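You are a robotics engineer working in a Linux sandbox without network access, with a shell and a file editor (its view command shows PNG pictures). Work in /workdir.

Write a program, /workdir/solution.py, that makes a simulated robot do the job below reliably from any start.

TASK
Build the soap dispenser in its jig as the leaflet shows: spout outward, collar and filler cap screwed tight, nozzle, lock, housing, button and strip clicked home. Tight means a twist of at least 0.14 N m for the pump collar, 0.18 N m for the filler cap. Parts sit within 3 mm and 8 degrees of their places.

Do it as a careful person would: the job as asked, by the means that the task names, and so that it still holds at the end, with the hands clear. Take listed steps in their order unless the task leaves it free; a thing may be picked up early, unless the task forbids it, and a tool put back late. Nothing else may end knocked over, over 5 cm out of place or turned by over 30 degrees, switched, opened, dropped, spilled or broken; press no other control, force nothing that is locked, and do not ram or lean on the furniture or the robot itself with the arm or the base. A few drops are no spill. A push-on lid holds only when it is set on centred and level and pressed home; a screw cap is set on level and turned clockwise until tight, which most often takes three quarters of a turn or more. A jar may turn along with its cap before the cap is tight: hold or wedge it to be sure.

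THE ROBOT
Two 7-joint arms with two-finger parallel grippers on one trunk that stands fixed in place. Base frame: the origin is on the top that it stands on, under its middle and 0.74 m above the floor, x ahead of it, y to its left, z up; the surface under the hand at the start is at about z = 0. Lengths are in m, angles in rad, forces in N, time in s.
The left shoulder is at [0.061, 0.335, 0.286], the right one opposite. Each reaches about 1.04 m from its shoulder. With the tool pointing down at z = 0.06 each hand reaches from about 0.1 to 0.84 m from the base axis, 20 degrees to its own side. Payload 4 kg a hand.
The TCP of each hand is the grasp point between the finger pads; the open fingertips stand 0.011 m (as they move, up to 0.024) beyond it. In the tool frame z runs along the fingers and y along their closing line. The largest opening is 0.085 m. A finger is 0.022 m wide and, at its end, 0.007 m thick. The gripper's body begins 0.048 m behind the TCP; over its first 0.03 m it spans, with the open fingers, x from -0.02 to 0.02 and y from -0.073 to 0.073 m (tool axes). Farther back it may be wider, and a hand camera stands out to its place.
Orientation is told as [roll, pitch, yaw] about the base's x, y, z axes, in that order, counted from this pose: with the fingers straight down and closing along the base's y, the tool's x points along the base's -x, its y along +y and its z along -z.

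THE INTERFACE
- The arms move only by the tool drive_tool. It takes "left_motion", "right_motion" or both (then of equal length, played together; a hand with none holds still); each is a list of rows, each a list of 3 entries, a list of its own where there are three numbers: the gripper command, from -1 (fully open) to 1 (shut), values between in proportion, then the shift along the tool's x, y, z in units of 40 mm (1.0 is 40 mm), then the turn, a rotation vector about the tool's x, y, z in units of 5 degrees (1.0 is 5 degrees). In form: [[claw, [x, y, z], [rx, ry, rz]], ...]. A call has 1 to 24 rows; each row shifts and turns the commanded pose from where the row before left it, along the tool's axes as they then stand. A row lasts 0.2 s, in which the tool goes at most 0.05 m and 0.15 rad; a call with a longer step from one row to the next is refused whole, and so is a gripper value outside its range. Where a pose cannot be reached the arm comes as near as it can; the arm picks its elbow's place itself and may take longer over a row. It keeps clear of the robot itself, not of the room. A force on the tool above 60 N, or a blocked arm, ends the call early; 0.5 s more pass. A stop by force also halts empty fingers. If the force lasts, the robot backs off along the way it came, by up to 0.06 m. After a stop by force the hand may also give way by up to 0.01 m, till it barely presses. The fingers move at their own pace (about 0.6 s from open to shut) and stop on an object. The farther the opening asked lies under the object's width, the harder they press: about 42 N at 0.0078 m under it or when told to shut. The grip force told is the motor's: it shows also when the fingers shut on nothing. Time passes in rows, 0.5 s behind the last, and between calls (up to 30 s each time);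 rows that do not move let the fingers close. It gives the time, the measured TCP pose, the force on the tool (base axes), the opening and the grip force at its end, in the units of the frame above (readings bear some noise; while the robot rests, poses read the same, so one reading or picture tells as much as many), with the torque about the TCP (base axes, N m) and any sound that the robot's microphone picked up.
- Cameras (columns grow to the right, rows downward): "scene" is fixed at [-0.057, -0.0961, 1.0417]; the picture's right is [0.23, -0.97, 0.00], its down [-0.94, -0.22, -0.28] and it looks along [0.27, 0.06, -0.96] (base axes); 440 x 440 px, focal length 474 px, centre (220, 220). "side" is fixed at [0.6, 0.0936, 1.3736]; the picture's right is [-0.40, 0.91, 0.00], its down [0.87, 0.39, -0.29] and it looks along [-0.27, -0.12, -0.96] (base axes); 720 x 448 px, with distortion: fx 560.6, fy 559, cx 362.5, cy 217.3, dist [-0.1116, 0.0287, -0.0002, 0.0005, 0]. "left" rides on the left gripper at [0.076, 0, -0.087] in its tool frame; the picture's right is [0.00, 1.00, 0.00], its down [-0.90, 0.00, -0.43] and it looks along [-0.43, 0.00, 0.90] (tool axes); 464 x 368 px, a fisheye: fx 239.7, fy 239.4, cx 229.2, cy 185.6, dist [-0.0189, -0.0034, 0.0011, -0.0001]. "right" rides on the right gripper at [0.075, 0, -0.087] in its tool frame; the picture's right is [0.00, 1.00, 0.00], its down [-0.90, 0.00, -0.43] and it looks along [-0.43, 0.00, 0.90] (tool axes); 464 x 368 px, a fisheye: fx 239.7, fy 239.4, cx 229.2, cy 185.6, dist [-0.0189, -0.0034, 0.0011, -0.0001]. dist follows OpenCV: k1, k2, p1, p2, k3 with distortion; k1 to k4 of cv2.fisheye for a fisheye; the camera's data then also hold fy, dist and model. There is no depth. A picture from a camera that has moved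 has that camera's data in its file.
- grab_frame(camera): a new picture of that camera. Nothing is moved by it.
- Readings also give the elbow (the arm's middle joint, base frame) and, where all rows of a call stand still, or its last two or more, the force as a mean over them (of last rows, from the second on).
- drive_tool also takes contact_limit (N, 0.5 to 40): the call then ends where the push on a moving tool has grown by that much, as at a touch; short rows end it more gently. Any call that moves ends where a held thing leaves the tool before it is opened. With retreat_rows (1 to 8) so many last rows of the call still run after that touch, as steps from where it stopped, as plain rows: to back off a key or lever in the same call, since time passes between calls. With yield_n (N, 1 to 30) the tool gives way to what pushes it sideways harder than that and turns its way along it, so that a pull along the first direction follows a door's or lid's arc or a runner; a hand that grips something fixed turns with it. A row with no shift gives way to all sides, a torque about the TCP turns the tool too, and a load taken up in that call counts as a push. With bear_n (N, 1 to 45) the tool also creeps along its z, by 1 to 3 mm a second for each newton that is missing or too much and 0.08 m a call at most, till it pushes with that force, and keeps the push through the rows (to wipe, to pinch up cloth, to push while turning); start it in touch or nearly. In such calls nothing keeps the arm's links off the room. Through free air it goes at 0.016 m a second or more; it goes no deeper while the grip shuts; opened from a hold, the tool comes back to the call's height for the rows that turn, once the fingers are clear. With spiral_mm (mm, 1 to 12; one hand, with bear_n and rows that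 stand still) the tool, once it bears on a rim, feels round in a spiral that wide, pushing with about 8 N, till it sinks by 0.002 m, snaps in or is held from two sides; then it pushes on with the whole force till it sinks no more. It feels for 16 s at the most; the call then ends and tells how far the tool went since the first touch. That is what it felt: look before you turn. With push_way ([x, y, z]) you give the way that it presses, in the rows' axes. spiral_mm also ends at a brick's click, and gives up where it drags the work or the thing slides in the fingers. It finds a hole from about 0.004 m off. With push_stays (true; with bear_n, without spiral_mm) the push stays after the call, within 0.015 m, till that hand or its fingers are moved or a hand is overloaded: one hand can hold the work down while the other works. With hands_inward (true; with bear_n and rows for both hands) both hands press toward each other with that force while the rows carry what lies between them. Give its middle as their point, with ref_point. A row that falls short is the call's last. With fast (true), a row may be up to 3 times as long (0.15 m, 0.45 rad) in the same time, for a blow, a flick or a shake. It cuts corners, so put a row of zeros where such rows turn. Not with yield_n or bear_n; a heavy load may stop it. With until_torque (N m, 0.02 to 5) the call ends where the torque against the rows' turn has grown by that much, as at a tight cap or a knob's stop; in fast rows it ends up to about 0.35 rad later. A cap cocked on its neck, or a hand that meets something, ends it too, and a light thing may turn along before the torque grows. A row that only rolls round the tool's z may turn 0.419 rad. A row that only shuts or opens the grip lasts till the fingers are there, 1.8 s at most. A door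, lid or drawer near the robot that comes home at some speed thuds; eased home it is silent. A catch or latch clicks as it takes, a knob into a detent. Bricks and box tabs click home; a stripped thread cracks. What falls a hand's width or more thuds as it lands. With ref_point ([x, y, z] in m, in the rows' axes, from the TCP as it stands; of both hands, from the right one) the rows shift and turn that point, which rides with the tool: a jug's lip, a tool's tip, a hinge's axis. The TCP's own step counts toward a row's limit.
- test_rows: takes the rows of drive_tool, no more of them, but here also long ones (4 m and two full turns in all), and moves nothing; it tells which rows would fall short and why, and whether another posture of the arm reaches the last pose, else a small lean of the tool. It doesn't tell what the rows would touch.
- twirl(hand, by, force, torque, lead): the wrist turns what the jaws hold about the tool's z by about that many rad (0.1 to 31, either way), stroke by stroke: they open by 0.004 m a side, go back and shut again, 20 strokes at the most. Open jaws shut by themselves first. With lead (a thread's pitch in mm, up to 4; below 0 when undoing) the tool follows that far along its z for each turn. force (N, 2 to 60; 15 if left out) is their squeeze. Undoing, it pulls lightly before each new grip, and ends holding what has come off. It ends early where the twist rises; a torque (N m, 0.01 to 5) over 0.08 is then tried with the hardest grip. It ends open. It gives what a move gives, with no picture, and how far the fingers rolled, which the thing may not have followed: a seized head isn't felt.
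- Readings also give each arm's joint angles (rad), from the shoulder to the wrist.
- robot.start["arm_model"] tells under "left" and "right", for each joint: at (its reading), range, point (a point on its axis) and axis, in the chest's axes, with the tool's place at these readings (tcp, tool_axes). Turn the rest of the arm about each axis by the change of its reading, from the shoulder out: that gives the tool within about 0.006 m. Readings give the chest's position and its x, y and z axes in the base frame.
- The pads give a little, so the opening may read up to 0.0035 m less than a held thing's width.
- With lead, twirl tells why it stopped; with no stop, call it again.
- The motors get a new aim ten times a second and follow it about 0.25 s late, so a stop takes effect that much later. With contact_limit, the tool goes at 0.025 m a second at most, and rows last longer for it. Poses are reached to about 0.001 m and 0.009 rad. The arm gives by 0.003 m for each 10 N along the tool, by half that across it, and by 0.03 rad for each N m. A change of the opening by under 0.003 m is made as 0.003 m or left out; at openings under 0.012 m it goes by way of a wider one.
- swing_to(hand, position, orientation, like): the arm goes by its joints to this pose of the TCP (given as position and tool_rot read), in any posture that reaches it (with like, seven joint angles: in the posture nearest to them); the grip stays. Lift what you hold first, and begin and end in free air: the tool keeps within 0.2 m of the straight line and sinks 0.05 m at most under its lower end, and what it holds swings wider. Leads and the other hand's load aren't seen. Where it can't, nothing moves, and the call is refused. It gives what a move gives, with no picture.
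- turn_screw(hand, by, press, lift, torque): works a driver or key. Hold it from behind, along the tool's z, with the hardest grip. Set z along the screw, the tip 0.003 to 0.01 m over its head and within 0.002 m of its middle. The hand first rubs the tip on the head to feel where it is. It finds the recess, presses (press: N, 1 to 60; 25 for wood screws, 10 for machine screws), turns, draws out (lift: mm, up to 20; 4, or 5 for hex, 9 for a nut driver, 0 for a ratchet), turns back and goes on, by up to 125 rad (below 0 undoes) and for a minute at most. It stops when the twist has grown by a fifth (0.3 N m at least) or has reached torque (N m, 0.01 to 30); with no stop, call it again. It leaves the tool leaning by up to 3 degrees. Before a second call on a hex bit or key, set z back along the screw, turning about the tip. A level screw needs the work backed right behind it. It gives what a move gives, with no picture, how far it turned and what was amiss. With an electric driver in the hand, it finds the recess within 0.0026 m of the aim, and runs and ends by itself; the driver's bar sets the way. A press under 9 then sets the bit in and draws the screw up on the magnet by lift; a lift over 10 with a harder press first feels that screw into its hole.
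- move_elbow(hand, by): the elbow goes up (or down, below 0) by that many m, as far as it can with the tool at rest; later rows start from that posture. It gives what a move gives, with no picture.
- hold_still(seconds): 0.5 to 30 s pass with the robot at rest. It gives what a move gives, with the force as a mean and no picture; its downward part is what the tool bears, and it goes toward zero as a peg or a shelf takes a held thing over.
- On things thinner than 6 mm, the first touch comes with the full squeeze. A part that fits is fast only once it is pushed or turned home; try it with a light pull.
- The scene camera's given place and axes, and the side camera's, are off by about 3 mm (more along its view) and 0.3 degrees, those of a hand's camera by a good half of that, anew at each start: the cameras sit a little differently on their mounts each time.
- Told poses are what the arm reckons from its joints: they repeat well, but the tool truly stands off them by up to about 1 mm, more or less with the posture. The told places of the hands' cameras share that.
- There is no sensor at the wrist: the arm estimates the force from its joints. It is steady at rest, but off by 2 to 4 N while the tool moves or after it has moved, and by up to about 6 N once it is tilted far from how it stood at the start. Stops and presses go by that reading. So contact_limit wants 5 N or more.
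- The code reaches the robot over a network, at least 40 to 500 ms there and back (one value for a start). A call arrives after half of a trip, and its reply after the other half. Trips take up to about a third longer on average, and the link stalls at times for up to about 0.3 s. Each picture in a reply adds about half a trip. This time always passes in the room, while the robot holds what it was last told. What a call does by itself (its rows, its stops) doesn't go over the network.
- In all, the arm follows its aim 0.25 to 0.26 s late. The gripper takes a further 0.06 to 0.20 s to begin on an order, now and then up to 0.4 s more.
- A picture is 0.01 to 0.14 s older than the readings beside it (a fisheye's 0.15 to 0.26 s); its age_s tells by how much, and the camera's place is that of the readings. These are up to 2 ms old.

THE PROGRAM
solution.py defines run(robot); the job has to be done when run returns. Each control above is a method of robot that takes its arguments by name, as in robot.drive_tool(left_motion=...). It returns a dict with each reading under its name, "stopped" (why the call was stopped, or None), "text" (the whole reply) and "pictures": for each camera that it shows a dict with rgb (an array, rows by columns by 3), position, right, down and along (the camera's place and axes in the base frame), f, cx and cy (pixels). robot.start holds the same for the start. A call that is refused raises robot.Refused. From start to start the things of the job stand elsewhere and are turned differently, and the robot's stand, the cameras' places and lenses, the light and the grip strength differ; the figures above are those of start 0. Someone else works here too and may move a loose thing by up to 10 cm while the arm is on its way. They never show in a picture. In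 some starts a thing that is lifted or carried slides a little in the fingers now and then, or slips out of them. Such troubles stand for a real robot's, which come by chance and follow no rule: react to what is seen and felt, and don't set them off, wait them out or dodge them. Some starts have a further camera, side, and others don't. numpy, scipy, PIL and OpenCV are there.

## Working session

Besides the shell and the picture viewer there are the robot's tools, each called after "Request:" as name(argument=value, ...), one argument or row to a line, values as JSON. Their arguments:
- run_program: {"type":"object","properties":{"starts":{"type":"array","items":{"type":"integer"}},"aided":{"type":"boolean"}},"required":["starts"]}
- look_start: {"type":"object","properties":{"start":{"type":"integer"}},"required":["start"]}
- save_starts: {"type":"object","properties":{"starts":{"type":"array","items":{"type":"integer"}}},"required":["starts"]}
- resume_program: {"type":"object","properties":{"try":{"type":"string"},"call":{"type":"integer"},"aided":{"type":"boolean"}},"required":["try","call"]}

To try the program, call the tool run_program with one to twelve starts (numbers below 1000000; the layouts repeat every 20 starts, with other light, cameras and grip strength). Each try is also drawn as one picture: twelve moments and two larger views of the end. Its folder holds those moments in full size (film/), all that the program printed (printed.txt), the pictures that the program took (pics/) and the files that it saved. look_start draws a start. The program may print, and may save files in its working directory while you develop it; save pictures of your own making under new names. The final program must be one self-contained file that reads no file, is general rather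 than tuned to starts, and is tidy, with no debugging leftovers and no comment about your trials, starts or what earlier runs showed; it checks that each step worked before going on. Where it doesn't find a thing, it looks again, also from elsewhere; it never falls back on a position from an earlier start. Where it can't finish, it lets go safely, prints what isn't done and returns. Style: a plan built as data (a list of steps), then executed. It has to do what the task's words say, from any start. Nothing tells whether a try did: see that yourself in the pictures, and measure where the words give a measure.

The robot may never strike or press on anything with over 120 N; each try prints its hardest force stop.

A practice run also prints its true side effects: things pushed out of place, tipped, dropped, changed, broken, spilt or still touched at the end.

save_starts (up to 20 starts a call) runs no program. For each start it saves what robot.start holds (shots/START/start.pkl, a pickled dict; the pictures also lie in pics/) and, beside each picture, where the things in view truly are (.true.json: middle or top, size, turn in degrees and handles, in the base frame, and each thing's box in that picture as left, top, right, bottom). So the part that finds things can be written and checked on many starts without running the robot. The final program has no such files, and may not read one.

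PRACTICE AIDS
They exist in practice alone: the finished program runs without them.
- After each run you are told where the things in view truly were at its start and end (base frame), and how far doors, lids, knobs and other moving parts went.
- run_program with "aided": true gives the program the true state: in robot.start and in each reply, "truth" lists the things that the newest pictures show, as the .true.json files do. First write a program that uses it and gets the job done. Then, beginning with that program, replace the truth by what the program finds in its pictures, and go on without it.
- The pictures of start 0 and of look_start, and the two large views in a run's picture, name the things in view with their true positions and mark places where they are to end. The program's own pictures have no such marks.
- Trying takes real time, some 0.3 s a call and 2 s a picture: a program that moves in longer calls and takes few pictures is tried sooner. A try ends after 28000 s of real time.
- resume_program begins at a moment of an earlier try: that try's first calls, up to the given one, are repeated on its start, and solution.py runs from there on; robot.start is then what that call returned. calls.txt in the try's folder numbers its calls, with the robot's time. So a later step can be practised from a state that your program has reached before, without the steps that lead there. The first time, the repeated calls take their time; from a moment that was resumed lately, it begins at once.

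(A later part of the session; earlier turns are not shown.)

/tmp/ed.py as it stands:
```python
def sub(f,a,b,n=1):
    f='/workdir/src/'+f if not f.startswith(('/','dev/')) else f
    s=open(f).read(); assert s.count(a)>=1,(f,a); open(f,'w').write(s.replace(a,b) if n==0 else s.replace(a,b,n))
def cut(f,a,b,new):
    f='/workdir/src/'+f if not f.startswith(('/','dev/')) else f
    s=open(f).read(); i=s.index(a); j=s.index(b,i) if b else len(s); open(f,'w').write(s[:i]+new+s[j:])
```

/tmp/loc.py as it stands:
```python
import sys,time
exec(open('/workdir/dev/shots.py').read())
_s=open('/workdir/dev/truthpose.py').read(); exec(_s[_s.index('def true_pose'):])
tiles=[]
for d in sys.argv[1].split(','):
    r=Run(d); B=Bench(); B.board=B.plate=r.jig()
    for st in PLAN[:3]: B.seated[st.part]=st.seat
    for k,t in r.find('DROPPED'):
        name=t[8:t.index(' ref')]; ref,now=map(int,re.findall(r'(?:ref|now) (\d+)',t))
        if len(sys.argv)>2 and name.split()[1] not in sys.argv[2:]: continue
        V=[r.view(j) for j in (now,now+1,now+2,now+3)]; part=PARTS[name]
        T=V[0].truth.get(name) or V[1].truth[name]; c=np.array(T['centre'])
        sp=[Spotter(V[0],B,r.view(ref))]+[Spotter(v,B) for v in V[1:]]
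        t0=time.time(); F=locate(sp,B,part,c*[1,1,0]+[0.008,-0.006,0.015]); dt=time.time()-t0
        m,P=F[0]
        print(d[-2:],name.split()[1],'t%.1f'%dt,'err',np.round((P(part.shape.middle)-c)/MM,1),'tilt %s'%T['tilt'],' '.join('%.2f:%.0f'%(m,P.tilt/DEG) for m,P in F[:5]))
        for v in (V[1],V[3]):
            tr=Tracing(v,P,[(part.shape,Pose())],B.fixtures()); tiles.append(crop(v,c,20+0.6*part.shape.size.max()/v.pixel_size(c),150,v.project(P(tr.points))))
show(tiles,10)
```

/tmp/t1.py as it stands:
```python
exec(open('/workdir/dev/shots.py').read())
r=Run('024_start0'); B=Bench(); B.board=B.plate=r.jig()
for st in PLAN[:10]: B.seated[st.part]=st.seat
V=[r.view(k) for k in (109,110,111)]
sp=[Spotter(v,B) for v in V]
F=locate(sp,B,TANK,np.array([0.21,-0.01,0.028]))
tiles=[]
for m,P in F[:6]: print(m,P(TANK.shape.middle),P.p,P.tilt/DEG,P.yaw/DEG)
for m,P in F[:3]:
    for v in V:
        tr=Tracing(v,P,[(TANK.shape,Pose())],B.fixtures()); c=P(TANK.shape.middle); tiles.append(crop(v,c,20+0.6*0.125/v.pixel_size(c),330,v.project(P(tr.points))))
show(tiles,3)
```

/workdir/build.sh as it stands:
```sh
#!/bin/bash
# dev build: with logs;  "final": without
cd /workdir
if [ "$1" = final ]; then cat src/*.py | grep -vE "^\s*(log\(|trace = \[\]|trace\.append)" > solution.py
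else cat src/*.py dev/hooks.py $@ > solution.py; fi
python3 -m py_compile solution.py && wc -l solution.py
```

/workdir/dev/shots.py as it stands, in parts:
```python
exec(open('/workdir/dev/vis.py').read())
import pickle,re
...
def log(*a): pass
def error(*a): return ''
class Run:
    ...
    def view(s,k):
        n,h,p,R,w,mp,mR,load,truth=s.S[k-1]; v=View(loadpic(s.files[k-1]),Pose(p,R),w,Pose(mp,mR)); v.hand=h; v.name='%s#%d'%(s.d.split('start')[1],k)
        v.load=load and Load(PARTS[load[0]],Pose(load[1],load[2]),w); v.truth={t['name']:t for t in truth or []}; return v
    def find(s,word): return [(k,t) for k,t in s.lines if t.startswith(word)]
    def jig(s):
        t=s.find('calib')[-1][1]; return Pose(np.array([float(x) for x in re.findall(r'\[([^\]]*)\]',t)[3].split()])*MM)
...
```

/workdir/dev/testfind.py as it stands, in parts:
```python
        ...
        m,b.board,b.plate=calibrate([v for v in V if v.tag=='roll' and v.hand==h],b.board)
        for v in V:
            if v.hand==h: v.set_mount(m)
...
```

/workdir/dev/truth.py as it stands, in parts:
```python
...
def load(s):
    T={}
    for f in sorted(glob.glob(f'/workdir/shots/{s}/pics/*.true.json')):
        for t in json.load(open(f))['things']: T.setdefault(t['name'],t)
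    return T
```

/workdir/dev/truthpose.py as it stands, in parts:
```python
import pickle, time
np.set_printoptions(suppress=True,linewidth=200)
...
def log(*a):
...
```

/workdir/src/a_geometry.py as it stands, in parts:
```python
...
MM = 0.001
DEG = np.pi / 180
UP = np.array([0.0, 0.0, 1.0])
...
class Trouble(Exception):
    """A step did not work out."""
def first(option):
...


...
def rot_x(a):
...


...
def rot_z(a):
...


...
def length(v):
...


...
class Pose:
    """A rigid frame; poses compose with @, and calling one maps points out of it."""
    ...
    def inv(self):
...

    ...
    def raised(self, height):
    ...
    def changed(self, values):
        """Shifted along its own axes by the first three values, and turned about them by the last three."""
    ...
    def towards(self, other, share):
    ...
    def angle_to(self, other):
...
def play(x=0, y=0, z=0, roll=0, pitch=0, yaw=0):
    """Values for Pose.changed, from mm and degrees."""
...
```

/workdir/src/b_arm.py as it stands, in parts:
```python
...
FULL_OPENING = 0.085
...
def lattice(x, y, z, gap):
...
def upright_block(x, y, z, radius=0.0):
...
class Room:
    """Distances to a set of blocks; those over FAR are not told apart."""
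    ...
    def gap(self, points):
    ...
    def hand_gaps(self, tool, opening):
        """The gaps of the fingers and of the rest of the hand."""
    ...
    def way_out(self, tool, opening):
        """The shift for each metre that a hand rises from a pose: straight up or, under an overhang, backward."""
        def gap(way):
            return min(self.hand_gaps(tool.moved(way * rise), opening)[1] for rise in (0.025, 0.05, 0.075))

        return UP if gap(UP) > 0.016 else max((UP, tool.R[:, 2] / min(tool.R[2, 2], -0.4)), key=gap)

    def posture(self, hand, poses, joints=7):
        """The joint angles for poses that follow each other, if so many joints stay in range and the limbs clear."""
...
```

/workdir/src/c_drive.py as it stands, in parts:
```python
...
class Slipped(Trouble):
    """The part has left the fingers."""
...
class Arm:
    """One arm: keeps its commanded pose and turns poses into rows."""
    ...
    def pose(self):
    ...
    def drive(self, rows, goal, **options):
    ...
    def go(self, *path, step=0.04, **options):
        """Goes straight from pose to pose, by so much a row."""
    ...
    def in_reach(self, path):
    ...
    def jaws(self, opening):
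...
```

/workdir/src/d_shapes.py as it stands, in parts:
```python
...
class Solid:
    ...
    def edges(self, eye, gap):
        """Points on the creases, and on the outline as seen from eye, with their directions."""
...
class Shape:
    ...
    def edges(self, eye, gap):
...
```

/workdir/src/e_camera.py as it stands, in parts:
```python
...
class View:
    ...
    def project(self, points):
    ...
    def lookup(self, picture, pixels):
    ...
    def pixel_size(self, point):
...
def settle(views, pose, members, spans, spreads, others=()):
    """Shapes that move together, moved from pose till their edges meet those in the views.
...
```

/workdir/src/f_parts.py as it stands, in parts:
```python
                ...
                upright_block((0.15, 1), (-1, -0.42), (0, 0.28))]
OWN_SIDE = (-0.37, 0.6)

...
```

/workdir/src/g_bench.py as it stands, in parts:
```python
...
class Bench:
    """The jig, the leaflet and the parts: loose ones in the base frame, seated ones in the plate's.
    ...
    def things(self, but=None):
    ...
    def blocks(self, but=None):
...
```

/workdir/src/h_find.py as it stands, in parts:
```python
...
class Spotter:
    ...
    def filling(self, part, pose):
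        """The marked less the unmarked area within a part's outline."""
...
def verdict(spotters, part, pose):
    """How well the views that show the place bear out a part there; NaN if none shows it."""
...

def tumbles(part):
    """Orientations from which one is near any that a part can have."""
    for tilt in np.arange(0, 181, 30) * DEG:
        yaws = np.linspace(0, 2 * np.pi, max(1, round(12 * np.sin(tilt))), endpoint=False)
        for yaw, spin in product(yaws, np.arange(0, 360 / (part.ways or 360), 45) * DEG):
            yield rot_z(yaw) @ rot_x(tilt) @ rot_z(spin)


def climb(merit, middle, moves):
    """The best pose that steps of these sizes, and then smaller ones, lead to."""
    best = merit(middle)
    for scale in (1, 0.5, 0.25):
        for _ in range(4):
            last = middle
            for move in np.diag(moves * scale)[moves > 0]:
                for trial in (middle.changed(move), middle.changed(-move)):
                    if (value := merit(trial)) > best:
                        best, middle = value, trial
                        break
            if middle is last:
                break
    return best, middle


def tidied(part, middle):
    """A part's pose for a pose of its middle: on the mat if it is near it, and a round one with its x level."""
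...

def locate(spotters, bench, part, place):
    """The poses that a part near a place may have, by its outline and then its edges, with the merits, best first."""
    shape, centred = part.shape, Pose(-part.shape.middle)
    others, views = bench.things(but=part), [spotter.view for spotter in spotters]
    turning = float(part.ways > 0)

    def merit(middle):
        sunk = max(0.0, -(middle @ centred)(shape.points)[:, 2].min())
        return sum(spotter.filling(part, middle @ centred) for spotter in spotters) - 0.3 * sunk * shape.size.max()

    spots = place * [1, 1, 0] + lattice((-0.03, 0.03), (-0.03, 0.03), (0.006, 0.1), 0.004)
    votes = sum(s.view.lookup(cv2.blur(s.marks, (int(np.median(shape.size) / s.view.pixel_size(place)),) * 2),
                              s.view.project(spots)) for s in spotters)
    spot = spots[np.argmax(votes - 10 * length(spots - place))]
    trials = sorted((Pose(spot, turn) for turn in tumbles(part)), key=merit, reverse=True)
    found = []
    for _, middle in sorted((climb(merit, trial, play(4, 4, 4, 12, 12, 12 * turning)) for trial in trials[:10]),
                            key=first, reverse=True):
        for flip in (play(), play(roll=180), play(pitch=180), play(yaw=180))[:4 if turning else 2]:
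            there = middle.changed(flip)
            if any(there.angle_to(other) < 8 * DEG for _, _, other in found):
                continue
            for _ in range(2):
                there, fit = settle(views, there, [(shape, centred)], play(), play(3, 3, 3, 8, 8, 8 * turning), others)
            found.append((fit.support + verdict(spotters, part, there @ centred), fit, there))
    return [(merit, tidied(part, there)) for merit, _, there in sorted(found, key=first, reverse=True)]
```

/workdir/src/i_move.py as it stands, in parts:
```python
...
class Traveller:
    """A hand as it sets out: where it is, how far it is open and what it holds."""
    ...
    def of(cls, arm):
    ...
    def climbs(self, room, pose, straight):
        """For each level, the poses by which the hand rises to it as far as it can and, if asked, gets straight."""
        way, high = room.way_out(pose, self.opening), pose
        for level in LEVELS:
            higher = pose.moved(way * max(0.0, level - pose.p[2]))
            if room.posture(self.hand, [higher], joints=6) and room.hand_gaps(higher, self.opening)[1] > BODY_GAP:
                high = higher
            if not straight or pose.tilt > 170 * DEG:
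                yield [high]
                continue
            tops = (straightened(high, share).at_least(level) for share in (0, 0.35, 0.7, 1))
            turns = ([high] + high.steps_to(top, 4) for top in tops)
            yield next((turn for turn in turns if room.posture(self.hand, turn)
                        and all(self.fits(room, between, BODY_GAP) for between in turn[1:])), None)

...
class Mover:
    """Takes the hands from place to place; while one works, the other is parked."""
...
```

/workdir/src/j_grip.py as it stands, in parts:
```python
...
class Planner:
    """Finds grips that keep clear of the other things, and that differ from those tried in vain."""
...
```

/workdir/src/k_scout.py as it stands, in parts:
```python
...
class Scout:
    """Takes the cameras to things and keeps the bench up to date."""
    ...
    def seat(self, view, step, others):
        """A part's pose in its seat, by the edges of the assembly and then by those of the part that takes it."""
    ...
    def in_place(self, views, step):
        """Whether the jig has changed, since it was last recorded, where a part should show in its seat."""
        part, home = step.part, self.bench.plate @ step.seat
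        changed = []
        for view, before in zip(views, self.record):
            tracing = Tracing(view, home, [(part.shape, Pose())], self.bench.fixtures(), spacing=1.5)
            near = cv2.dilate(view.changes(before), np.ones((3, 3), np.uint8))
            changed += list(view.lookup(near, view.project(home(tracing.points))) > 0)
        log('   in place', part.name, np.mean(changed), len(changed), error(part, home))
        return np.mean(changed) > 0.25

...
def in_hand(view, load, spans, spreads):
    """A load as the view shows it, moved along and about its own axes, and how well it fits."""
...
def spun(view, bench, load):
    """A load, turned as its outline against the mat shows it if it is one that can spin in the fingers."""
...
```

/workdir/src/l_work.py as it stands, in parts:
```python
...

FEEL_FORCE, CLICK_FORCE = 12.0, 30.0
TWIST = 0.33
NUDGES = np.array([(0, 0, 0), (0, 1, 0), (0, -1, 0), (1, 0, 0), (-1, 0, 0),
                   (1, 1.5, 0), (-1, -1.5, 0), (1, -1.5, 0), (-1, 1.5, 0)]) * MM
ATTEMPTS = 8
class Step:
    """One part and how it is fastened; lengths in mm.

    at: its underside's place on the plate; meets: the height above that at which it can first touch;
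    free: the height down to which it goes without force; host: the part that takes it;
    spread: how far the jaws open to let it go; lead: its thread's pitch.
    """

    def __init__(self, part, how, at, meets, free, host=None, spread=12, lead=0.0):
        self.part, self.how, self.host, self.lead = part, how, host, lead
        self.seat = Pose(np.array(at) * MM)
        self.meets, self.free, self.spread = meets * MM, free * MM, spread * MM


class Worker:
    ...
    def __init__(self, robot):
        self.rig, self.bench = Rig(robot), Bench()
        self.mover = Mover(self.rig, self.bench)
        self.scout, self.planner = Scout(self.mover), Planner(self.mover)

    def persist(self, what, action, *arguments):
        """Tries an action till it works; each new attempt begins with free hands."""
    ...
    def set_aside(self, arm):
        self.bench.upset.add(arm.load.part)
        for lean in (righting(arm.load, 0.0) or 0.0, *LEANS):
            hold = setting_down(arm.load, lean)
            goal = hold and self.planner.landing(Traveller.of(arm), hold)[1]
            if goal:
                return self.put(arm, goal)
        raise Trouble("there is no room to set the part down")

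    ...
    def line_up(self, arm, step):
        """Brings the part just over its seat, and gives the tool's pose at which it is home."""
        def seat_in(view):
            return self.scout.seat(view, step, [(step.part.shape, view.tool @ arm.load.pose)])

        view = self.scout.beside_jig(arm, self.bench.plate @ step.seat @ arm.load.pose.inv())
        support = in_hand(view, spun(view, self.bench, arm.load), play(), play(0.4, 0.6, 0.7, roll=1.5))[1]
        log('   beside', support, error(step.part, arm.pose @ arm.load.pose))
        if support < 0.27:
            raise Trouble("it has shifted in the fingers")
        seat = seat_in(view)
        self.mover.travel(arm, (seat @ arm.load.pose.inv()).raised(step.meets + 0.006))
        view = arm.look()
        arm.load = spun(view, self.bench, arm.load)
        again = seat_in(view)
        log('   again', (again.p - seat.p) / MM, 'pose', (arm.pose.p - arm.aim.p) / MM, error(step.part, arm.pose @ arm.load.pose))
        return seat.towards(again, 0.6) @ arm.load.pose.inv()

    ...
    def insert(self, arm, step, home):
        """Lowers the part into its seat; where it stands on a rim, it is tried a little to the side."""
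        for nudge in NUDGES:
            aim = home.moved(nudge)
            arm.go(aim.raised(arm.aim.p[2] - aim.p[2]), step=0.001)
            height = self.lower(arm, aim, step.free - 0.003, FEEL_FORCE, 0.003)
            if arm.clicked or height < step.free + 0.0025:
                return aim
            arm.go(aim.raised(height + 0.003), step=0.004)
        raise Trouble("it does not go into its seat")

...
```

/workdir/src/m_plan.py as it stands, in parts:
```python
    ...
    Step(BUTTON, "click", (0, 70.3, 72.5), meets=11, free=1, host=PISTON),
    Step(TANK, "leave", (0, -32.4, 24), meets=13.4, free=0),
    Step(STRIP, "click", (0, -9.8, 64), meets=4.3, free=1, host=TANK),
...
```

```bash
cd /workdir && cat > /tmp/e1.py <<'E'
import sys; sys.path.insert(0,'/workdir/dev')
from ed import *
sub('i_move','room.posture(self.hand, turn)\n','room.posture(self.hand, turn[1:])\n')
sub('b_arm','''        return UP if gap(UP) > 0.016 else max((UP, tool.R[:, 2] / min(tool.R[2, 2], -0.4)), key=gap)''',
'''        if gap(UP) > min(0.016, self.hand_gaps(tool, opening)[1] - MM):
            return UP
        return max((UP, tool.R[:, 2] / min(tool.R[2, 2], -0.4)), key=gap)''')
E
cat dev/ed.py; python3 /tmp/e1.py
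cat > /tmp/held3.py <<'E'
import sys,time
exec(open('/workdir/dev/shots.py').read())
from collections import defaultdict
A=defaultdict(list)
for d in sorted(glob.glob('/workdir/runs/02[134]_*')):
    r=Run(d)
    try: B=Bench(); B.board=B.plate=r.jig()
    except Exception: continue
    held=[k for k,t in r.find('held')]
    for k,t in r.find('beside'):
        if k>len(r.S): continue
        v=r.view(k)
        if not v.load: continue
        h=r.view(max(j for j in held if j<k)); name=v.load.part.name; part=v.load.part
        L=spun(v,B,v.load)
        Ln,sn=in_hand(v,L,play(x=1.5),play(0.8,0.5,0.5)); Lw,sw=in_hand(v,L,play(y=4,z=7),play(0.8,0.5,0.5))
        dn=(Ln.pose.p-L.pose.p)/MM; dw=(Lw.pose.p-L.pose.p)/MM
        T,T0=v.truth.get(name),h.truth.get(name)
        q=v.tool.inv()(T['centre'])-h.tool.inv()(T0['centre']) if T and T0 else np.zeros(3)
        A[name].append((sn,sw/max(sn,.01)))
        if length(dn[[0,2]])>1.2 or sw>1.1*sn or abs(q[2])>0.0018 or sn<0.33:
            print(v.name,name,'sn %.2f sw %.2f'%(sn,sw),np.round(dn,1),np.round(dw,1),'true',np.round(q/MM,1),T and T['tilt'])
for n in A: a=np.array(A[n]); print(n,len(a),np.round(np.percentile(a[:,0],[0,10,50]),2),np.round(np.percentile(a[:,1],[50,90,100]),2))
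E
python3 /tmp/held3.py
```

```text
def sub(f,a,b,n=1):
    f='/workdir/src/'+f if not f.startswith(('/','dev/')) else f
    s=open(f).read(); assert s.count(a)>=1,(f,a); open(f,'w').write(s.replace(a,b) if n==0 else s.replace(a,b,n))
def cut(f,a,b,new):
    f='/workdir/src/'+f if not f.startswith(('/','dev/')) else f
    s=open(f).read(); i=s.index(a); j=s.index(b,i) if b else len(s); open(f,'w').write(s[:i]+new+s[j:])
13#84 soap tank sn 0.36 sw 0.36 [-0.5 -0.4  0.7] [-0.4 -0.2 -0.1] true [ 1.4 -0.7  3.7] 1
14#27 lock barrel sn 0.24 sw 0.49 [0.3 0.1 0.3] [-4.4 -0.5 -1.8] true [ 0.2 -0.5 -0.3] 2
14#53 pump spring sn 0.53 sw 0.59 [-0.2  0.1 -0.1] [-1.9  0.5  2. ] true [ 0.  -0.1  0.4] 1
14#59 blue piston sn 0.60 sw 0.69 [-0.5 -0.1 -0.1] [ 2.5 -0.  -7.1] true [-0.1 -0.4  0.1] 0
15#35 soap nozzle sn 0.59 sw 0.61 [ 0.  -0.2  0.4] [-0.7 -0.1  1.3] true [-1.2  2.1  2.5] 0
19#34 soap nozzle sn 0.66 sw 0.76 [-0.2  0.1  0.3] [-2.5  0.1  3. ] true [-0.6  0.9  0.1] 0
19#46 check valve sn 0.43 sw 0.53 [ 0.1 -0.   0.1] [-2.   0.   3.9] true [0.1 0.2 0.5] 2
19#52 pump spring sn 0.52 sw 0.72 [-0.1  1.   0. ] [ 1.1 -0.  -1.9] true [-0.8 -0.2  0.5] 1
57#46 check valve sn 0.53 sw 0.65 [-0.5  0.1 -0.1] [-3.5  0.3  4.9] true [ 0.6  0.6 -0.1] 1
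57#52 pump spring sn 0.60 sw 0.69 [0.  0.4 0.5] [-3.1  0.5  5.1] true [ 0.1 -0.1  0.4] 1
6#61 soap nozzle sn 0.57 sw 0.64 [-0.3  0.   0.2] [-1.8  0.   2. ] true [-0.1  0.1  0.9] 0
8#65 check valve sn 0.57 sw 0.65 [ 0.1 -0.2  0.2] [-3.   0.   5.1] true [0.6 0.2 0. ] 1
8#71 pump spring sn 0.58 sw 0.65 [-0.3  0.9  0.1] [-3.9  0.5  5.2] true [-0.4  0.1 -0.4] 0
9#35 soap nozzle sn 0.24 sw 0.35 [-0.5  0.4 -0.1] [-2.6  0.1  3. ] true [0.1 1.3 0.7] 0
9#47 check valve sn 0.35 sw 0.50 [-0.3  1.4 -0.1] [-2.6  0.5  3.1] true [-0.2 -0.3  0.5] 1
9#54 pump spring sn 0.53 sw 0.65 [-0.   0.2  0.2] [-4.2  0.6  6.9] true [0.2 0.3 0.6] 1
9#92 front strip sn 0.59 sw 0.68 [0.1 0.3 0.3] [0.7 0.3 1.2] true [ 0.3 -1.1  0.7] 0
0#44 soap nozzle sn 0.49 sw 0.71 [0.7 0.2 0.3] [0.1 0.5 2.4] true [ 0.2 -0.1  3.5] 1
0#107 soap tank sn 0.60 sw 0.51 [ 0.7 -0.6  1.3] [-2.2 -0.   3.5] true [-1.1 -0.   0.3] 0
9#35 soap nozzle sn 0.30 sw 0.33 [-0.4  0.  -0. ] [-1.   0.1  1. ] true [-0.   0.3 -0.1] 1
9#71 pump spring sn 0.56 sw 0.67 [-0.2  0.4  0.2] [-2.1  0.3  3.1] true [0.  0.9 0.5] 1
9#77 blue piston sn 0.52 sw 0.60 [-0.6 -0.2 -0.2] [ 1.7 -0.1 -5.7] true [ 0.3  0.3 -0.3] 1
tank seal 14 [0.5  0.52 0.56] [0.99 1.03 1.06]
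lock barrel 12 [0.24 0.49 0.58] [1.01 1.08 2.05]
soap nozzle 12 [0.24 0.31 0.63] [1.07 1.41 1.46]
pump body 11 [0.55 0.56 0.59] [1. 1. 1.]
check valve 11 [0.35 0.43 0.53] [1.01 1.22 1.41]
pump spring 11 [0.52 0.53 0.58] [1.12 1.23 1.38]
blue piston 11 [0.47 0.51 0.6 ] [1.02 1.16 1.16]
pump collar 10 [0.68 0.69 0.7 ] [1.   1.01 1.02]
pump housing 10 [0.64 0.65 0.7 ] [1. 1. 1.]
push button 10 [0.45 0.49 0.53] [1.   1.02 1.02]
soap tank 11 [0.36 0.52 0.55] [0.99 1.   1.01]
front strip 10 [0.59 0.63 0.7 ] [1.   1.05 1.17]
filler sieve 9 [0.47 0.47 0.5 ] [0.98 1.04 1.05]
filler cap 9 [0.7  0.72 0.77] [1.   1.01 1.01]Traceback (most recent call last):
  File "/tmp/e1.py", line 3, in <module>
    sub('i_move','room.posture(self.hand, turn)\n','room.posture(self.hand, turn[1:])\n')
    ~~~^^^^^^^^^^^^^^^^^^^^^^^^^^^^^^^^^^^^^^^^^^^^^^^^^^^^^^^^^^^^^^^^^^^^^^^^^^^^^^^^^^
  File "/workdir/dev/ed.py", line 3, in sub
    s=open(f).read(); assert s.count(a)>=1,(f,a); open(f,'w').write(s.replace(a,b) if n==0 else s.replace(a,b,n))
      ~~~~^^^
FileNotFoundError: [Errno 2] No such file or directory: '/workdir/src/i_move'
```

```bash
cd /workdir && sed -i "s|f='/workdir/src/'+f if not f.startswith(('/','dev/')) else f|f='/workdir/src/'+f.removesuffix('.py')+'.py' if not f.startswith(('/','dev/')) else f|" dev/ed.py && python3 /tmp/e1.py && cat > /tmp/e2.py <<'E'
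import sys; sys.path.insert(0,'/workdir/dev')
from ed import *
sub('l_work','''        support = in_hand(view, spun(view, self.bench, arm.load), play(), play(0.4, 0.6, 0.7, roll=1.5))[1]
        log('   beside', support, error(step.part, arm.pose @ arm.load.pose))
        if support < 0.27:
            raise Trouble("it has shifted in the fingers")
''','''        seen, support = in_hand(view, spun(view, self.bench, arm.load), play(y=4), play(0.8, 0.5, 0.4))
        log('   beside', support, (seen.pose.p - arm.load.pose.p) / MM, error(step.part, arm.pose @ arm.load.pose))
        if support > 0.27 and length((seen.pose.p - arm.load.pose.p)[::2]) < 0.0015:
            arm.load.pose = arm.load.pose.towards(seen.pose, 0.6)
        elif self.regrips.count(step) < 2:
            self.regrips.append(step)
            raise Trouble("it seems to have shifted in the fingers")
''')
sub('l_work','''        self.scout, self.planner = Scout(self.mover), Planner(self.mover)
''','''        self.scout, self.planner = Scout(self.mover), Planner(self.mover)
        self.regrips = []
''')
sub('l_work','''        self.bench.upset.add(arm.load.part)
        for lean''','''        for lean''')
sub('l_work','''FEEL_FORCE, CLICK_FORCE = 12.0, 30.0''','''CLICK_FORCE = 30.0''')
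sub('l_work','''(1, 1.5, 0), (-1, -1.5, 0), (1, -1.5, 0), (-1, 1.5, 0)]) * MM''','''(1, 1.5, 0), (-1, -1.5, 0), (1, -1.5, 0), (-1, 1.5, 0), (0, 2.8, 0), (0, -2.8, 0)]) * MM''')
sub('l_work','''    spread: how far the jaws open to let it go; lead: its thread's pitch.''','''    feel: the push, in N, that shows that it is held up; spread: how far the jaws open to let it go;
    lead: its thread's pitch.''')
sub('l_work','''host=None, spread=12, lead=0.0):
        self.part, self.how, self.host, self.lead = part, how, host, lead''','''host=None, feel=11.0, spread=12, lead=0.0):
        self.part, self.how, self.host, self.feel, self.lead = part, how, host, feel, lead''')
sub('l_work','''step.free - 0.003, FEEL_FORCE, 0.003)
            if arm.clicked or height < step.free + 0.0025:''','''step.free - 0.003, step.feel, 0.002 + 0.001 * (step.feel > 8))
            if arm.clicked or height < min(step.free + 0.0025, step.meets - 0.0015):''')
sub('m_plan','meets=13.4, free=0)','meets=13.4, free=0, feel=5)')
sub('k_scout','''        log('   in place', part.name, np.mean(changed), len(changed), error(part, home))
        return np.mean(changed) > 0.25''','''        log('   in place', part.name, sum(changed) / (len(changed) + 1e-9), len(changed), error(part, home))
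        return len(changed) < 20 or np.mean(changed) > 0.25''')
sub('k_scout','''where a part should show in its seat."""''','''where a part shows in its seat, if it does."""''')
E
python3 /tmp/e2.py; ls runs/022_start20 runs/022_start25; cat dev/e9.py | head -60; python3 /tmp/loc.py 022_start20,022_start25
```

```text
runs/022_start20:
calls.txt
film
film.png
held.pkl
log.txt
pics
printed.txt
shots.pkl
solution.py

runs/022_start25:
calls.txt
film
film.png
held.pkl
log.txt
pics
printed.txt
shots.pkl
solution.py


def run(robot):
    rng = np.random.default_rng(int(abs(robot.start["left_position"][0] * 1e6 + robot.start["right_position"][1] * 1e7)))
    w = Worker(robot); b = w.bench
    n = int(rng.choice([0, 0, 1, 3, 4, 4, 7, 8, 9, 11]))
    log('BUILD', n)
    w.mover.draw_in(); w.scout.get_bearings()
    for step in PLAN[:n]:
        if not w.persist(step.part.name, w.fit, step): return
    def drop(step):
        part = step.part
        arm = w.fetch(step)
        over = b.plate @ step.seat @ arm.load.pose.inv()
        view = w.scout.beside_jig(arm, over)
        log('   beside', *w.scout.slide(view, arm.load), error(part, arm.pose @ arm.load.pose))
        side = np.sign(arm.aim.p[0] - b.board.p[0])
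        on_jig = rng.random() < 0.75
        end = Pose([b.board.p[0] + (rng.uniform(-0.025, 0.02) * side if on_jig else side * 0.08), over.p[1] + rng.uniform(-0.04, 0.04), 0.05], over.R)
        way = np.array([-side, rng.uniform(-0.5, 0.5), 0]) * rng.uniform(0.02, 0.05)
        if not on_jig: way = np.array([0, rng.choice([-1, 1]) * 0.08, 0]); end = end.moved([side * 0.04, 0, rng.uniform(0.01, 0.05)])
        while not all(w.scout.admits(arm, end.moved(-k * way)) for k in (0, 0.5, 1, 1.5)):
            end = end.raised(0.01)
            if end.p[2] > 0.25: raise Trouble('no room')
        w.mover.travel(arm, end.moved(-1.5 * way))
        rows = arm.rows([end.moved(-way)], length(way) / 2 + 1e-5); arm.aim = end.moved(-way)
        arm.claw = float(1 - 2 * (arm.load.width + 0.004) / FULL_OPENING); arm.load = None
        arm.drive(rows + arm.rows([end], length(way) / 3 + 1e-5), end)
        arm.rig.call("hold_still", seconds=2)
        ref = w.scout.record[3].number
        before, now = w.scout.review_jig(); arm = w.mover.working
        w.scout.record = (*w.scout.record[:3], now)
        t = TRUTH.get(part.name)
        log('DROPPED', part.name, 'ref', ref, 'now', now.number, 'from', end.p - b.board.p, t and (np.round((t['centre'] - b.board.p) * 1000), t['tilt']))
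        if t:
            c = np.array(t['centre'])
            b.seated[part] = b.plate.inv() @ Pose(c - part.shape.middle + [0, 0, 0.005], rot_z((t['yaw'] + 90) * DEG))
            for k in range(3):
                w.scout.overhead(arm, c + rot_z(k * 2.094 + 0.5)[:, 0] * 0.065, arm.aim.yaw, 0.09)
        else:
            b.seated[part] = Pose((2, 2, 0))
    for step in PLAN[n:]:
        w.persist(step.part.name, drop, step)
    for hand in SIDES: w.persist(hand, w.mover.park, hand)
    print('built', n)
_look = Arm.look
def look(self):
    v = _look(self); v.number = NOW['pics']; return v
Arm.look = look
20 body t2.0 err [  1.5  -1.9 -14.5] tilt 58 0.80:116 0.78:110 0.78:111 0.77:116 0.75:116
20 valve t1.0 err [-0.1  0.3  0.5] tilt 105 1.37:105 1.36:105 1.36:105 1.15:119 1.06:89
20 spring t0.8 err [  2.3   0.3 -20.8] tilt 19 1.07:39 1.07:15 1.07:39 1.05:27 1.04:25
20 piston t1.0 err [0.1 0.2 0.4] tilt 77 1.33:77 1.32:77 1.31:77 1.30:77 1.02:98
20 collar t1.0 err [0.1 0.1 0. ] tilt 0 1.58:0 1.58:0 1.58:0 1.58:0 1.58:0
20 housing t2.9 err [ -3.1   0.5 -13.9] tilt 41 0.72:32 0.72:32 0.65:148 0.64:148 0.62:33
20 button t0.5 err [ 0.1 -0.3  0.6] tilt 84 1.50:84 1.49:84 1.40:98 1.40:98 1.38:98
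20 tank t1.2 err [-3.1 -1.   3. ] tilt 90 1.15:179 1.15:179 0.69:0 0.63:0
20 strip t0.6 err [ 0.7  0.2 -0.4] tilt 0 1.55:0 1.55:0 1.53:178 1.53:178
20 sieve t1.1 err [0.5 0.1 0.3] tilt 76 1.37:76 1.36:76 1.36:76 1.36:76 0.91:11
20 cap t1.1 err [ 1.6  2.3 -3.8] tilt 89 0.85:18 0.84:27 0.84:27 0.82:29 0.81:162
25 body t2.0 err [ 0.4 -0.1  9.2] tilt 90 0.89:43 0.89:43 0.78:165 0.78:165 0.78:162
25 valve t0.9 err [ 0.3  2.8 -7.2] tilt 105 0.83:44 0.74:54 0.73:60 0.73:156 0.71:37
25 spring t0.7 err [ 0.7 -0.9  0.3] tilt 90 1.35:89 1.35:89 1.35:89 1.35:89 1.34:88
25 piston t1.0 err [-2.  -9.7 -9.3] tilt 55 0.82:17 0.77:43 0.75:38 0.73:166 0.72:93
25 collar t1.1 err [-1.5  4.7 -7.5] tilt 9 0.69:16 0.64:29 0.61:32 0.59:162 0.59:33
25 housing t3.4 err [ 0.5  1.3 -2.7] tilt 7 0.81:4 0.79:3 0.74:26 0.74:26 0.73:49
25 button t0.9 err [ 0.1  0.3 -0.3] tilt 180 1.46:179 1.46:179 1.46:179 1.46:179 1.46:179
25 tank t1.7 err [ 12.4  -2.8 -20.9] tilt 69 0.78:154 0.78:154 0.69:30 0.68:27 0.67:27
25 strip t1.1 err [ 0.3  0.1 -0. ] tilt 0 1.57:178 1.57:178 1.57:178 1.57:0 1.57:0
25 sieve t1.1 err [ 1.  -0.2  0.3] tilt 76 1.37:77 1.36:77 1.36:77 0.97:42 0.94:9
25 cap t1.0 err [ 31.4 -40.   -6.2] tilt 89 0.18:9 0.14:0 0.12:9 0.11:176 0.11:0
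```

```bash
cd /workdir && cat > /tmp/e3.py <<'E'
import sys; sys.path.insert(0,'/workdir/dev')
from ed import *
cut('h_find','def tumbles(part):','def climb(','''def tumbles(part):
    """Orientations from which one is near any that a part can have, in sets that differ only in their heading."""
    for tilt, spin in product(np.arange(0, 181, 30) * DEG, np.arange(0, 360 / (part.ways or 360), 45) * DEG):
        level = np.sin(tilt) < 0.1
        if not (level and spin):
            yaws = np.arange(0, 360 / (part.ways or 360) if level else 360, 20) * DEG
            yield [rot_z(yaw) @ rot_x(tilt) @ rot_z(spin) for yaw in yaws]


''')
cut('h_find','def locate(spotters',None,'''def locate(spotters, bench, part, place):
    """The poses that a part near a place may have, by its outline and then its edges, with the merits, best first.

    A part neither floats nor sinks into what it lies on.
    """
    shape, centred, turning = part.shape, Pose(-part.shape.middle), float(part.ways > 0)
    others, views = bench.things(but=part), [spotter.view for spotter in spotters]
    room, skin = Room(bench.blocks(but=part) + [MAT]), centred(shape.edges(UP + MM, 0.006)[0])

    def lowered(middle):
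        for _ in range(5):
            middle = middle.raised(-room.gap(middle(skin)))
        return middle

    def misfit(middle):
        return max(0.0, abs(room.gap(middle(skin))) - 0.0015)

    def merit(middle):
        return (sum(spotter.filling(part, middle @ centred) for spotter in spotters)
                - 0.3 * len(spotters) * misfit(middle) * np.median(shape.size))

    spots = place * [1, 1, 0] + lattice((-0.03, 0.03), (-0.03, 0.03), (0.006, 0.1), 0.004)
    votes = sum(s.view.lookup(cv2.blur(s.marks, (int(np.median(shape.size) / s.view.pixel_size(place)),) * 2),
                              s.view.project(spots)) for s in spotters)
    spot = spots[np.argmax(votes - 10 * length(spots - place))]
    trials = [max((lowered(Pose(spot + UP * shape.size.max() / 2, turn)) for turn in turns), key=merit)
              for turns in tumbles(part)]
    found = []
    for _, middle in sorted((climb(merit, trial, play(4, 4, 4, 12, 12, 12 * turning))
                             for trial in sorted(trials, key=merit)[-14:]), key=first, reverse=True)[:8]:
        for flip in (play(), play(roll=180), play(pitch=180), play(yaw=180))[:4 if turning else 2]:
            there = middle.changed(flip)
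            if not any(there.angle_to(other) < 8 * DEG and length(there.p - other.p) < 0.003 for _, other in found):
                for _ in range(2):
                    there, fit = settle(views, there, [(shape, centred)], play(), play(3, 3, 3, 8, 8, 8 * turning), others)
                found.append((fit, there))
    count = np.mean([fit.count for fit, _ in found]) + 1
    merits = [0.25 + (fit.support - 0.25) * fit.count / count - 40 * misfit(there)
              + np.nan_to_num(verdict(spotters, part, there @ centred)) for fit, there in found]
    return sorted(zip(merits, (tidied(part, there) for _, there in found)), key=first, reverse=True)
''')
sub('f_parts','OWN_SIDE = (-0.37, 0.6)','MAT = upright_block((-2, 2), (-2, 2), (-1, 0))\nOWN_SIDE = (-0.37, 0.6)')
E
python3 /tmp/e3.py; python3 /tmp/loc.py 022_start20,022_start25; python3 /tmp/t1.py
```

```text
20 body t2.3 err [ 0.  -3.2  0.2] tilt 58 1.04:33 1.04:34 0.92:18 0.91:10 0.90:18
20 valve t0.6 err [-0.1  0.3  0.5] tilt 105 1.38:105 1.38:105 1.37:105 0.81:47 0.81:21
20 spring t0.8 err [ 3.2 -1.9 -6.7] tilt 19 1.11:34 1.09:34 1.08:17 1.08:17 1.06:66
20 piston t0.8 err [0.2 0.2 0.4] tilt 77 1.37:77 1.11:88 1.07:93 0.79:19 0.74:17
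20 collar t0.8 err [0.1 0.1 0. ] tilt 0 1.48:0 1.47:0 1.47:0 1.47:0 1.47:0
20 housing t3.6 err [ 0.2 -0.4  0.7] tilt 41 1.39:41 1.39:41 1.39:41 1.39:41 1.39:41
20 button t0.7 err [ 0.1 -0.3  0.6] tilt 84 1.52:84 1.51:84 1.51:84 1.39:98 1.39:98
20 tank t4.6 err [-3.1 -1.   2.9] tilt 90 0.91:179 0.91:179 0.91:179 0.91:179 0.91:179
20 strip t1.4 err [ 0.7  0.2 -0.4] tilt 0 1.65:0 1.65:0 1.64:0 1.64:0 1.43:178
20 sieve t0.7 err [0.5 0.1 0.3] tilt 76 1.36:76 1.36:76 0.85:113 0.85:152 0.78:9
20 cap t0.7 err [ 0.2 -0.6  0.4] tilt 89 1.21:88 1.16:92 0.86:138 0.81:141 0.81:149
25 body t1.3 err [ 0.4 -2.2  3.9] tilt 90 0.81:174 0.80:174 0.74:87 0.74:87 0.73:0
25 valve t0.8 err [-7.5 -2.   5.7] tilt 105 0.76:61 0.72:165 0.71:21 0.68:143 0.67:119
25 spring t0.8 err [ 0.7 -0.9  0.3] tilt 90 1.35:89 1.35:89 1.34:88 1.34:88 1.34:89
25 piston t0.7 err [ 0.  -1.5 -0.3] tilt 55 0.94:49 0.92:51 0.81:38 0.78:126 0.74:106
25 collar t1.0 err [0.2 0.  1. ] tilt 9 1.18:9 1.17:9 1.15:9 1.01:170 1.00:170
25 housing t3.7 err [ 0.1  3.4 -4.8] tilt 7 0.68:3 0.67:3 0.63:13 0.62:13 0.61:32
25 button t0.8 err [ 0.   0.3 -0.2] tilt 180 1.41:179 1.41:179 1.41:179 1.40:179 1.40:179
25 tank t5.5 err [ 12.6  -2.6 -14.1] tilt 69 0.86:163 0.83:163 0.79:162 0.79:155 0.77:162
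25 strip t1.7 err [ 0.3  0.1 -0.4] tilt 0 1.70:0 1.70:0 1.50:178 1.50:178 1.39:17
25 sieve t0.7 err [ 1.  -0.2  0.3] tilt 76 1.36:77 0.92:46 0.90:157 0.88:11 0.88:171
25 cap t0.8 err [ 31.4 -39.4   1.4] tilt 89 0.17:133 0.12:144 0.11:41 0.07:48 0.07:21
1.7351053191627508 [ 0.21 -0.01  0.03] [ 0.21 -0.01  0.  ] 0.0 -0.4227401174735162
1.422242372755306 [ 0.21 -0.01  0.03] [ 0.21 -0.01  0.  ] 0.0 179.62075119059892
0.893456734182804 [ 0.21 -0.01  0.03] [ 0.21 -0.01  0.06] 179.740463849072 179.6168670298135
0.8930744570308301 [ 0.21 -0.01  0.03] [ 0.21 -0.01  0.06] 179.74265076895523 179.6194907755027
0.8926082328758421 [ 0.21 -0.01  0.03] [ 0.21 -0.01  0.06] 179.74468009404768 179.62011624488267
0.8925182505393512 [ 0.21 -0.01  0.03] [ 0.21 -0.01  0.06] 179.7435583730184 179.6131393400769
```

```bash
cd /workdir && sed -i 's/for v in (V\[1\],V\[3\]):/for v in V:/; s/,150,v.project/,210,v.project/; s/show(tiles,10)/show(tiles,8)/' /tmp/loc.py && sed -i 's/^        for v in V:$/        for v,s in zip(V,sp):\n            import copy; u=copy.copy(v); u.image=np.dstack([(s.marks+1)*127]*3); tiles.append(crop(u,c,20+0.6*part.shape.size.max()\/v.pixel_size(c),160))/; s/,210,v.project/,160,v.project/' /tmp/loc.py && python3 /tmp/loc.py 022_start20,022_start25 tank body valve
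```

```text
20 body t2.6 err [ 0.  -3.2  0.2] tilt 58 1.04:33 1.04:34 0.92:18 0.91:10 0.90:18
20 valve t0.7 err [-0.1  0.3  0.5] tilt 105 1.38:105 1.38:105 1.37:105 0.81:47 0.81:21
20 tank t4.8 err [-3.1 -1.   2.9] tilt 90 0.91:179 0.91:179 0.91:179 0.91:179 0.91:179
25 body t1.4 err [ 0.4 -2.2  3.9] tilt 90 0.81:174 0.80:174 0.74:87 0.74:87 0.73:0
25 valve t0.7 err [-7.5 -2.   5.7] tilt 105 0.76:61 0.72:165 0.71:21 0.68:143 0.67:119
25 tank t5.2 err [ 12.6  -2.6 -14.1] tilt 69 0.86:163 0.83:163 0.79:162 0.79:155 0.77:162
```

View /workdir/pics/t.png

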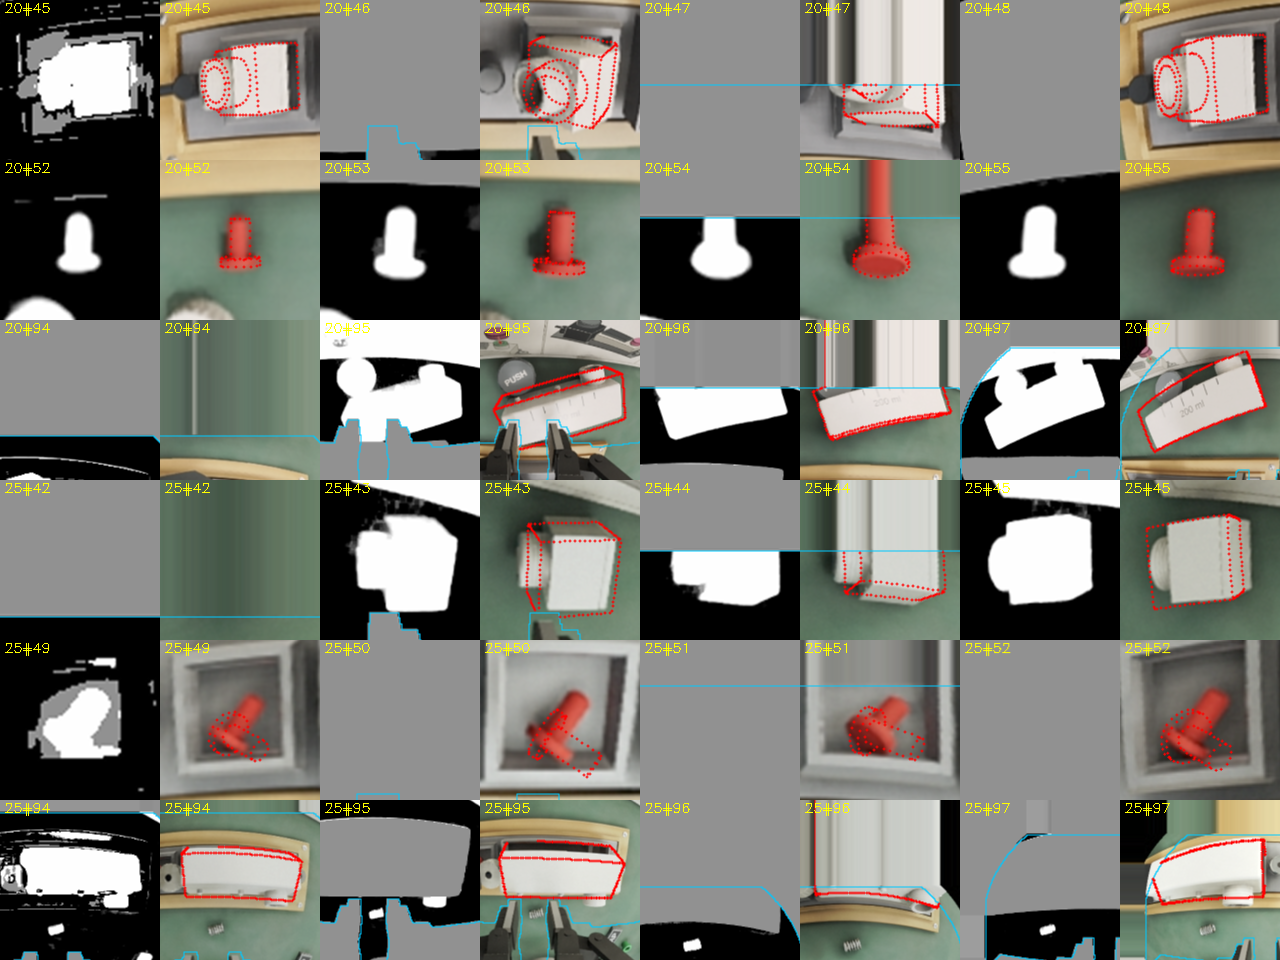

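```bash
cd /workdir && cat > dev/inject.py <<'E'

# dev only: drops a carried part now and then
INJ = {'rng': None, 'p': 0.25, 'count': {}}
_proceed = Mover.proceed
def proceed(self, arm, goal):
    if INJ['rng'] is None:
        s = self.rig.robot.start
        INJ['rng'] = np.random.default_rng(int(abs(s["left_position"][0] * 1e6 + s["right_position"][1] * 1e7)) + SEED)
    rng = INJ['rng']
    if arm.load and not getattr(arm.load, 'judged', 0):
        arm.load.judged = 1
        name = arm.load.part.name
        if rng.random() < INJ['p'] and INJ['count'].get(name, 0) < 1:
            route = Traveller.of(arm).route(self.room(arm.hand), goal, swung=True)
            if route:
                path = route.up + route.across[:max(2, min(14, int(len(route.across) * rng.uniform(0.1, 0.9))))]
                if len(path) > 2 and arm.in_reach(path):
                    INJ['count'][name] = 1
                    arm.go(*path[:-2], step=0.049)
                    rows = arm.rows(path[-2:-1], 0.03); arm.aim = path[-2]
                    arm.claw = float(1 - 2 * (arm.load.width + 0.005) / FULL_OPENING)
                    arm.drive(rows + arm.rows(path[-1:], 0.03), path[-1])
                    arm.jaws(0.0)
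                    t = next((t for t in self.rig.readings.get('truth', []) if t['name'] == name), None)
                    log('INJECT', name, arm.aim.p, t and (np.round((t['centre'] - self.bench.board.p) * 1000), t['tilt']))
                    raise Slipped("INJECTED")
    return _proceed(self, arm, goal)
Mover.proceed = proceed
SEED = 0
E
cat >> dev/hooks.py <<'E'
BENCHES=[]
_examine_locate=locate
def locate(spotters,bench,part,place):
    BENCHES.append(dict(pic=NOW['pics'],n=len(spotters),part=part.name,place=place,board=(bench.board.p,bench.board.R),plate=(bench.plate.p,bench.plate.R),leaflet=bench.leaflet and (bench.leaflet.p,bench.leaflet.R),
        loose={q.name:(P.p,P.R) for q,P in bench.loose.items()},seated=[q.name for q in bench.seated],views=[s.view.number for s in spotters],record=RECORD[-1]))
    pickle.dump(BENCHES,open('benches.pkl','wb'))
    return _examine_locate(spotters,bench,part,place)
_look=Arm.look
def look(self):
    v=_look(self); v.number=NOW['pics']; return v
Arm.look=look
RECORD=[[]]
_js=Scout.jig_spotters
def jig_spotters(self):
    RECORD.append([v.number for v in self.record]); return _js(self)
Scout.jig_spotters=jig_spotters
E
./build.sh dev/inject.py
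```

```text
2211 solution.py
```

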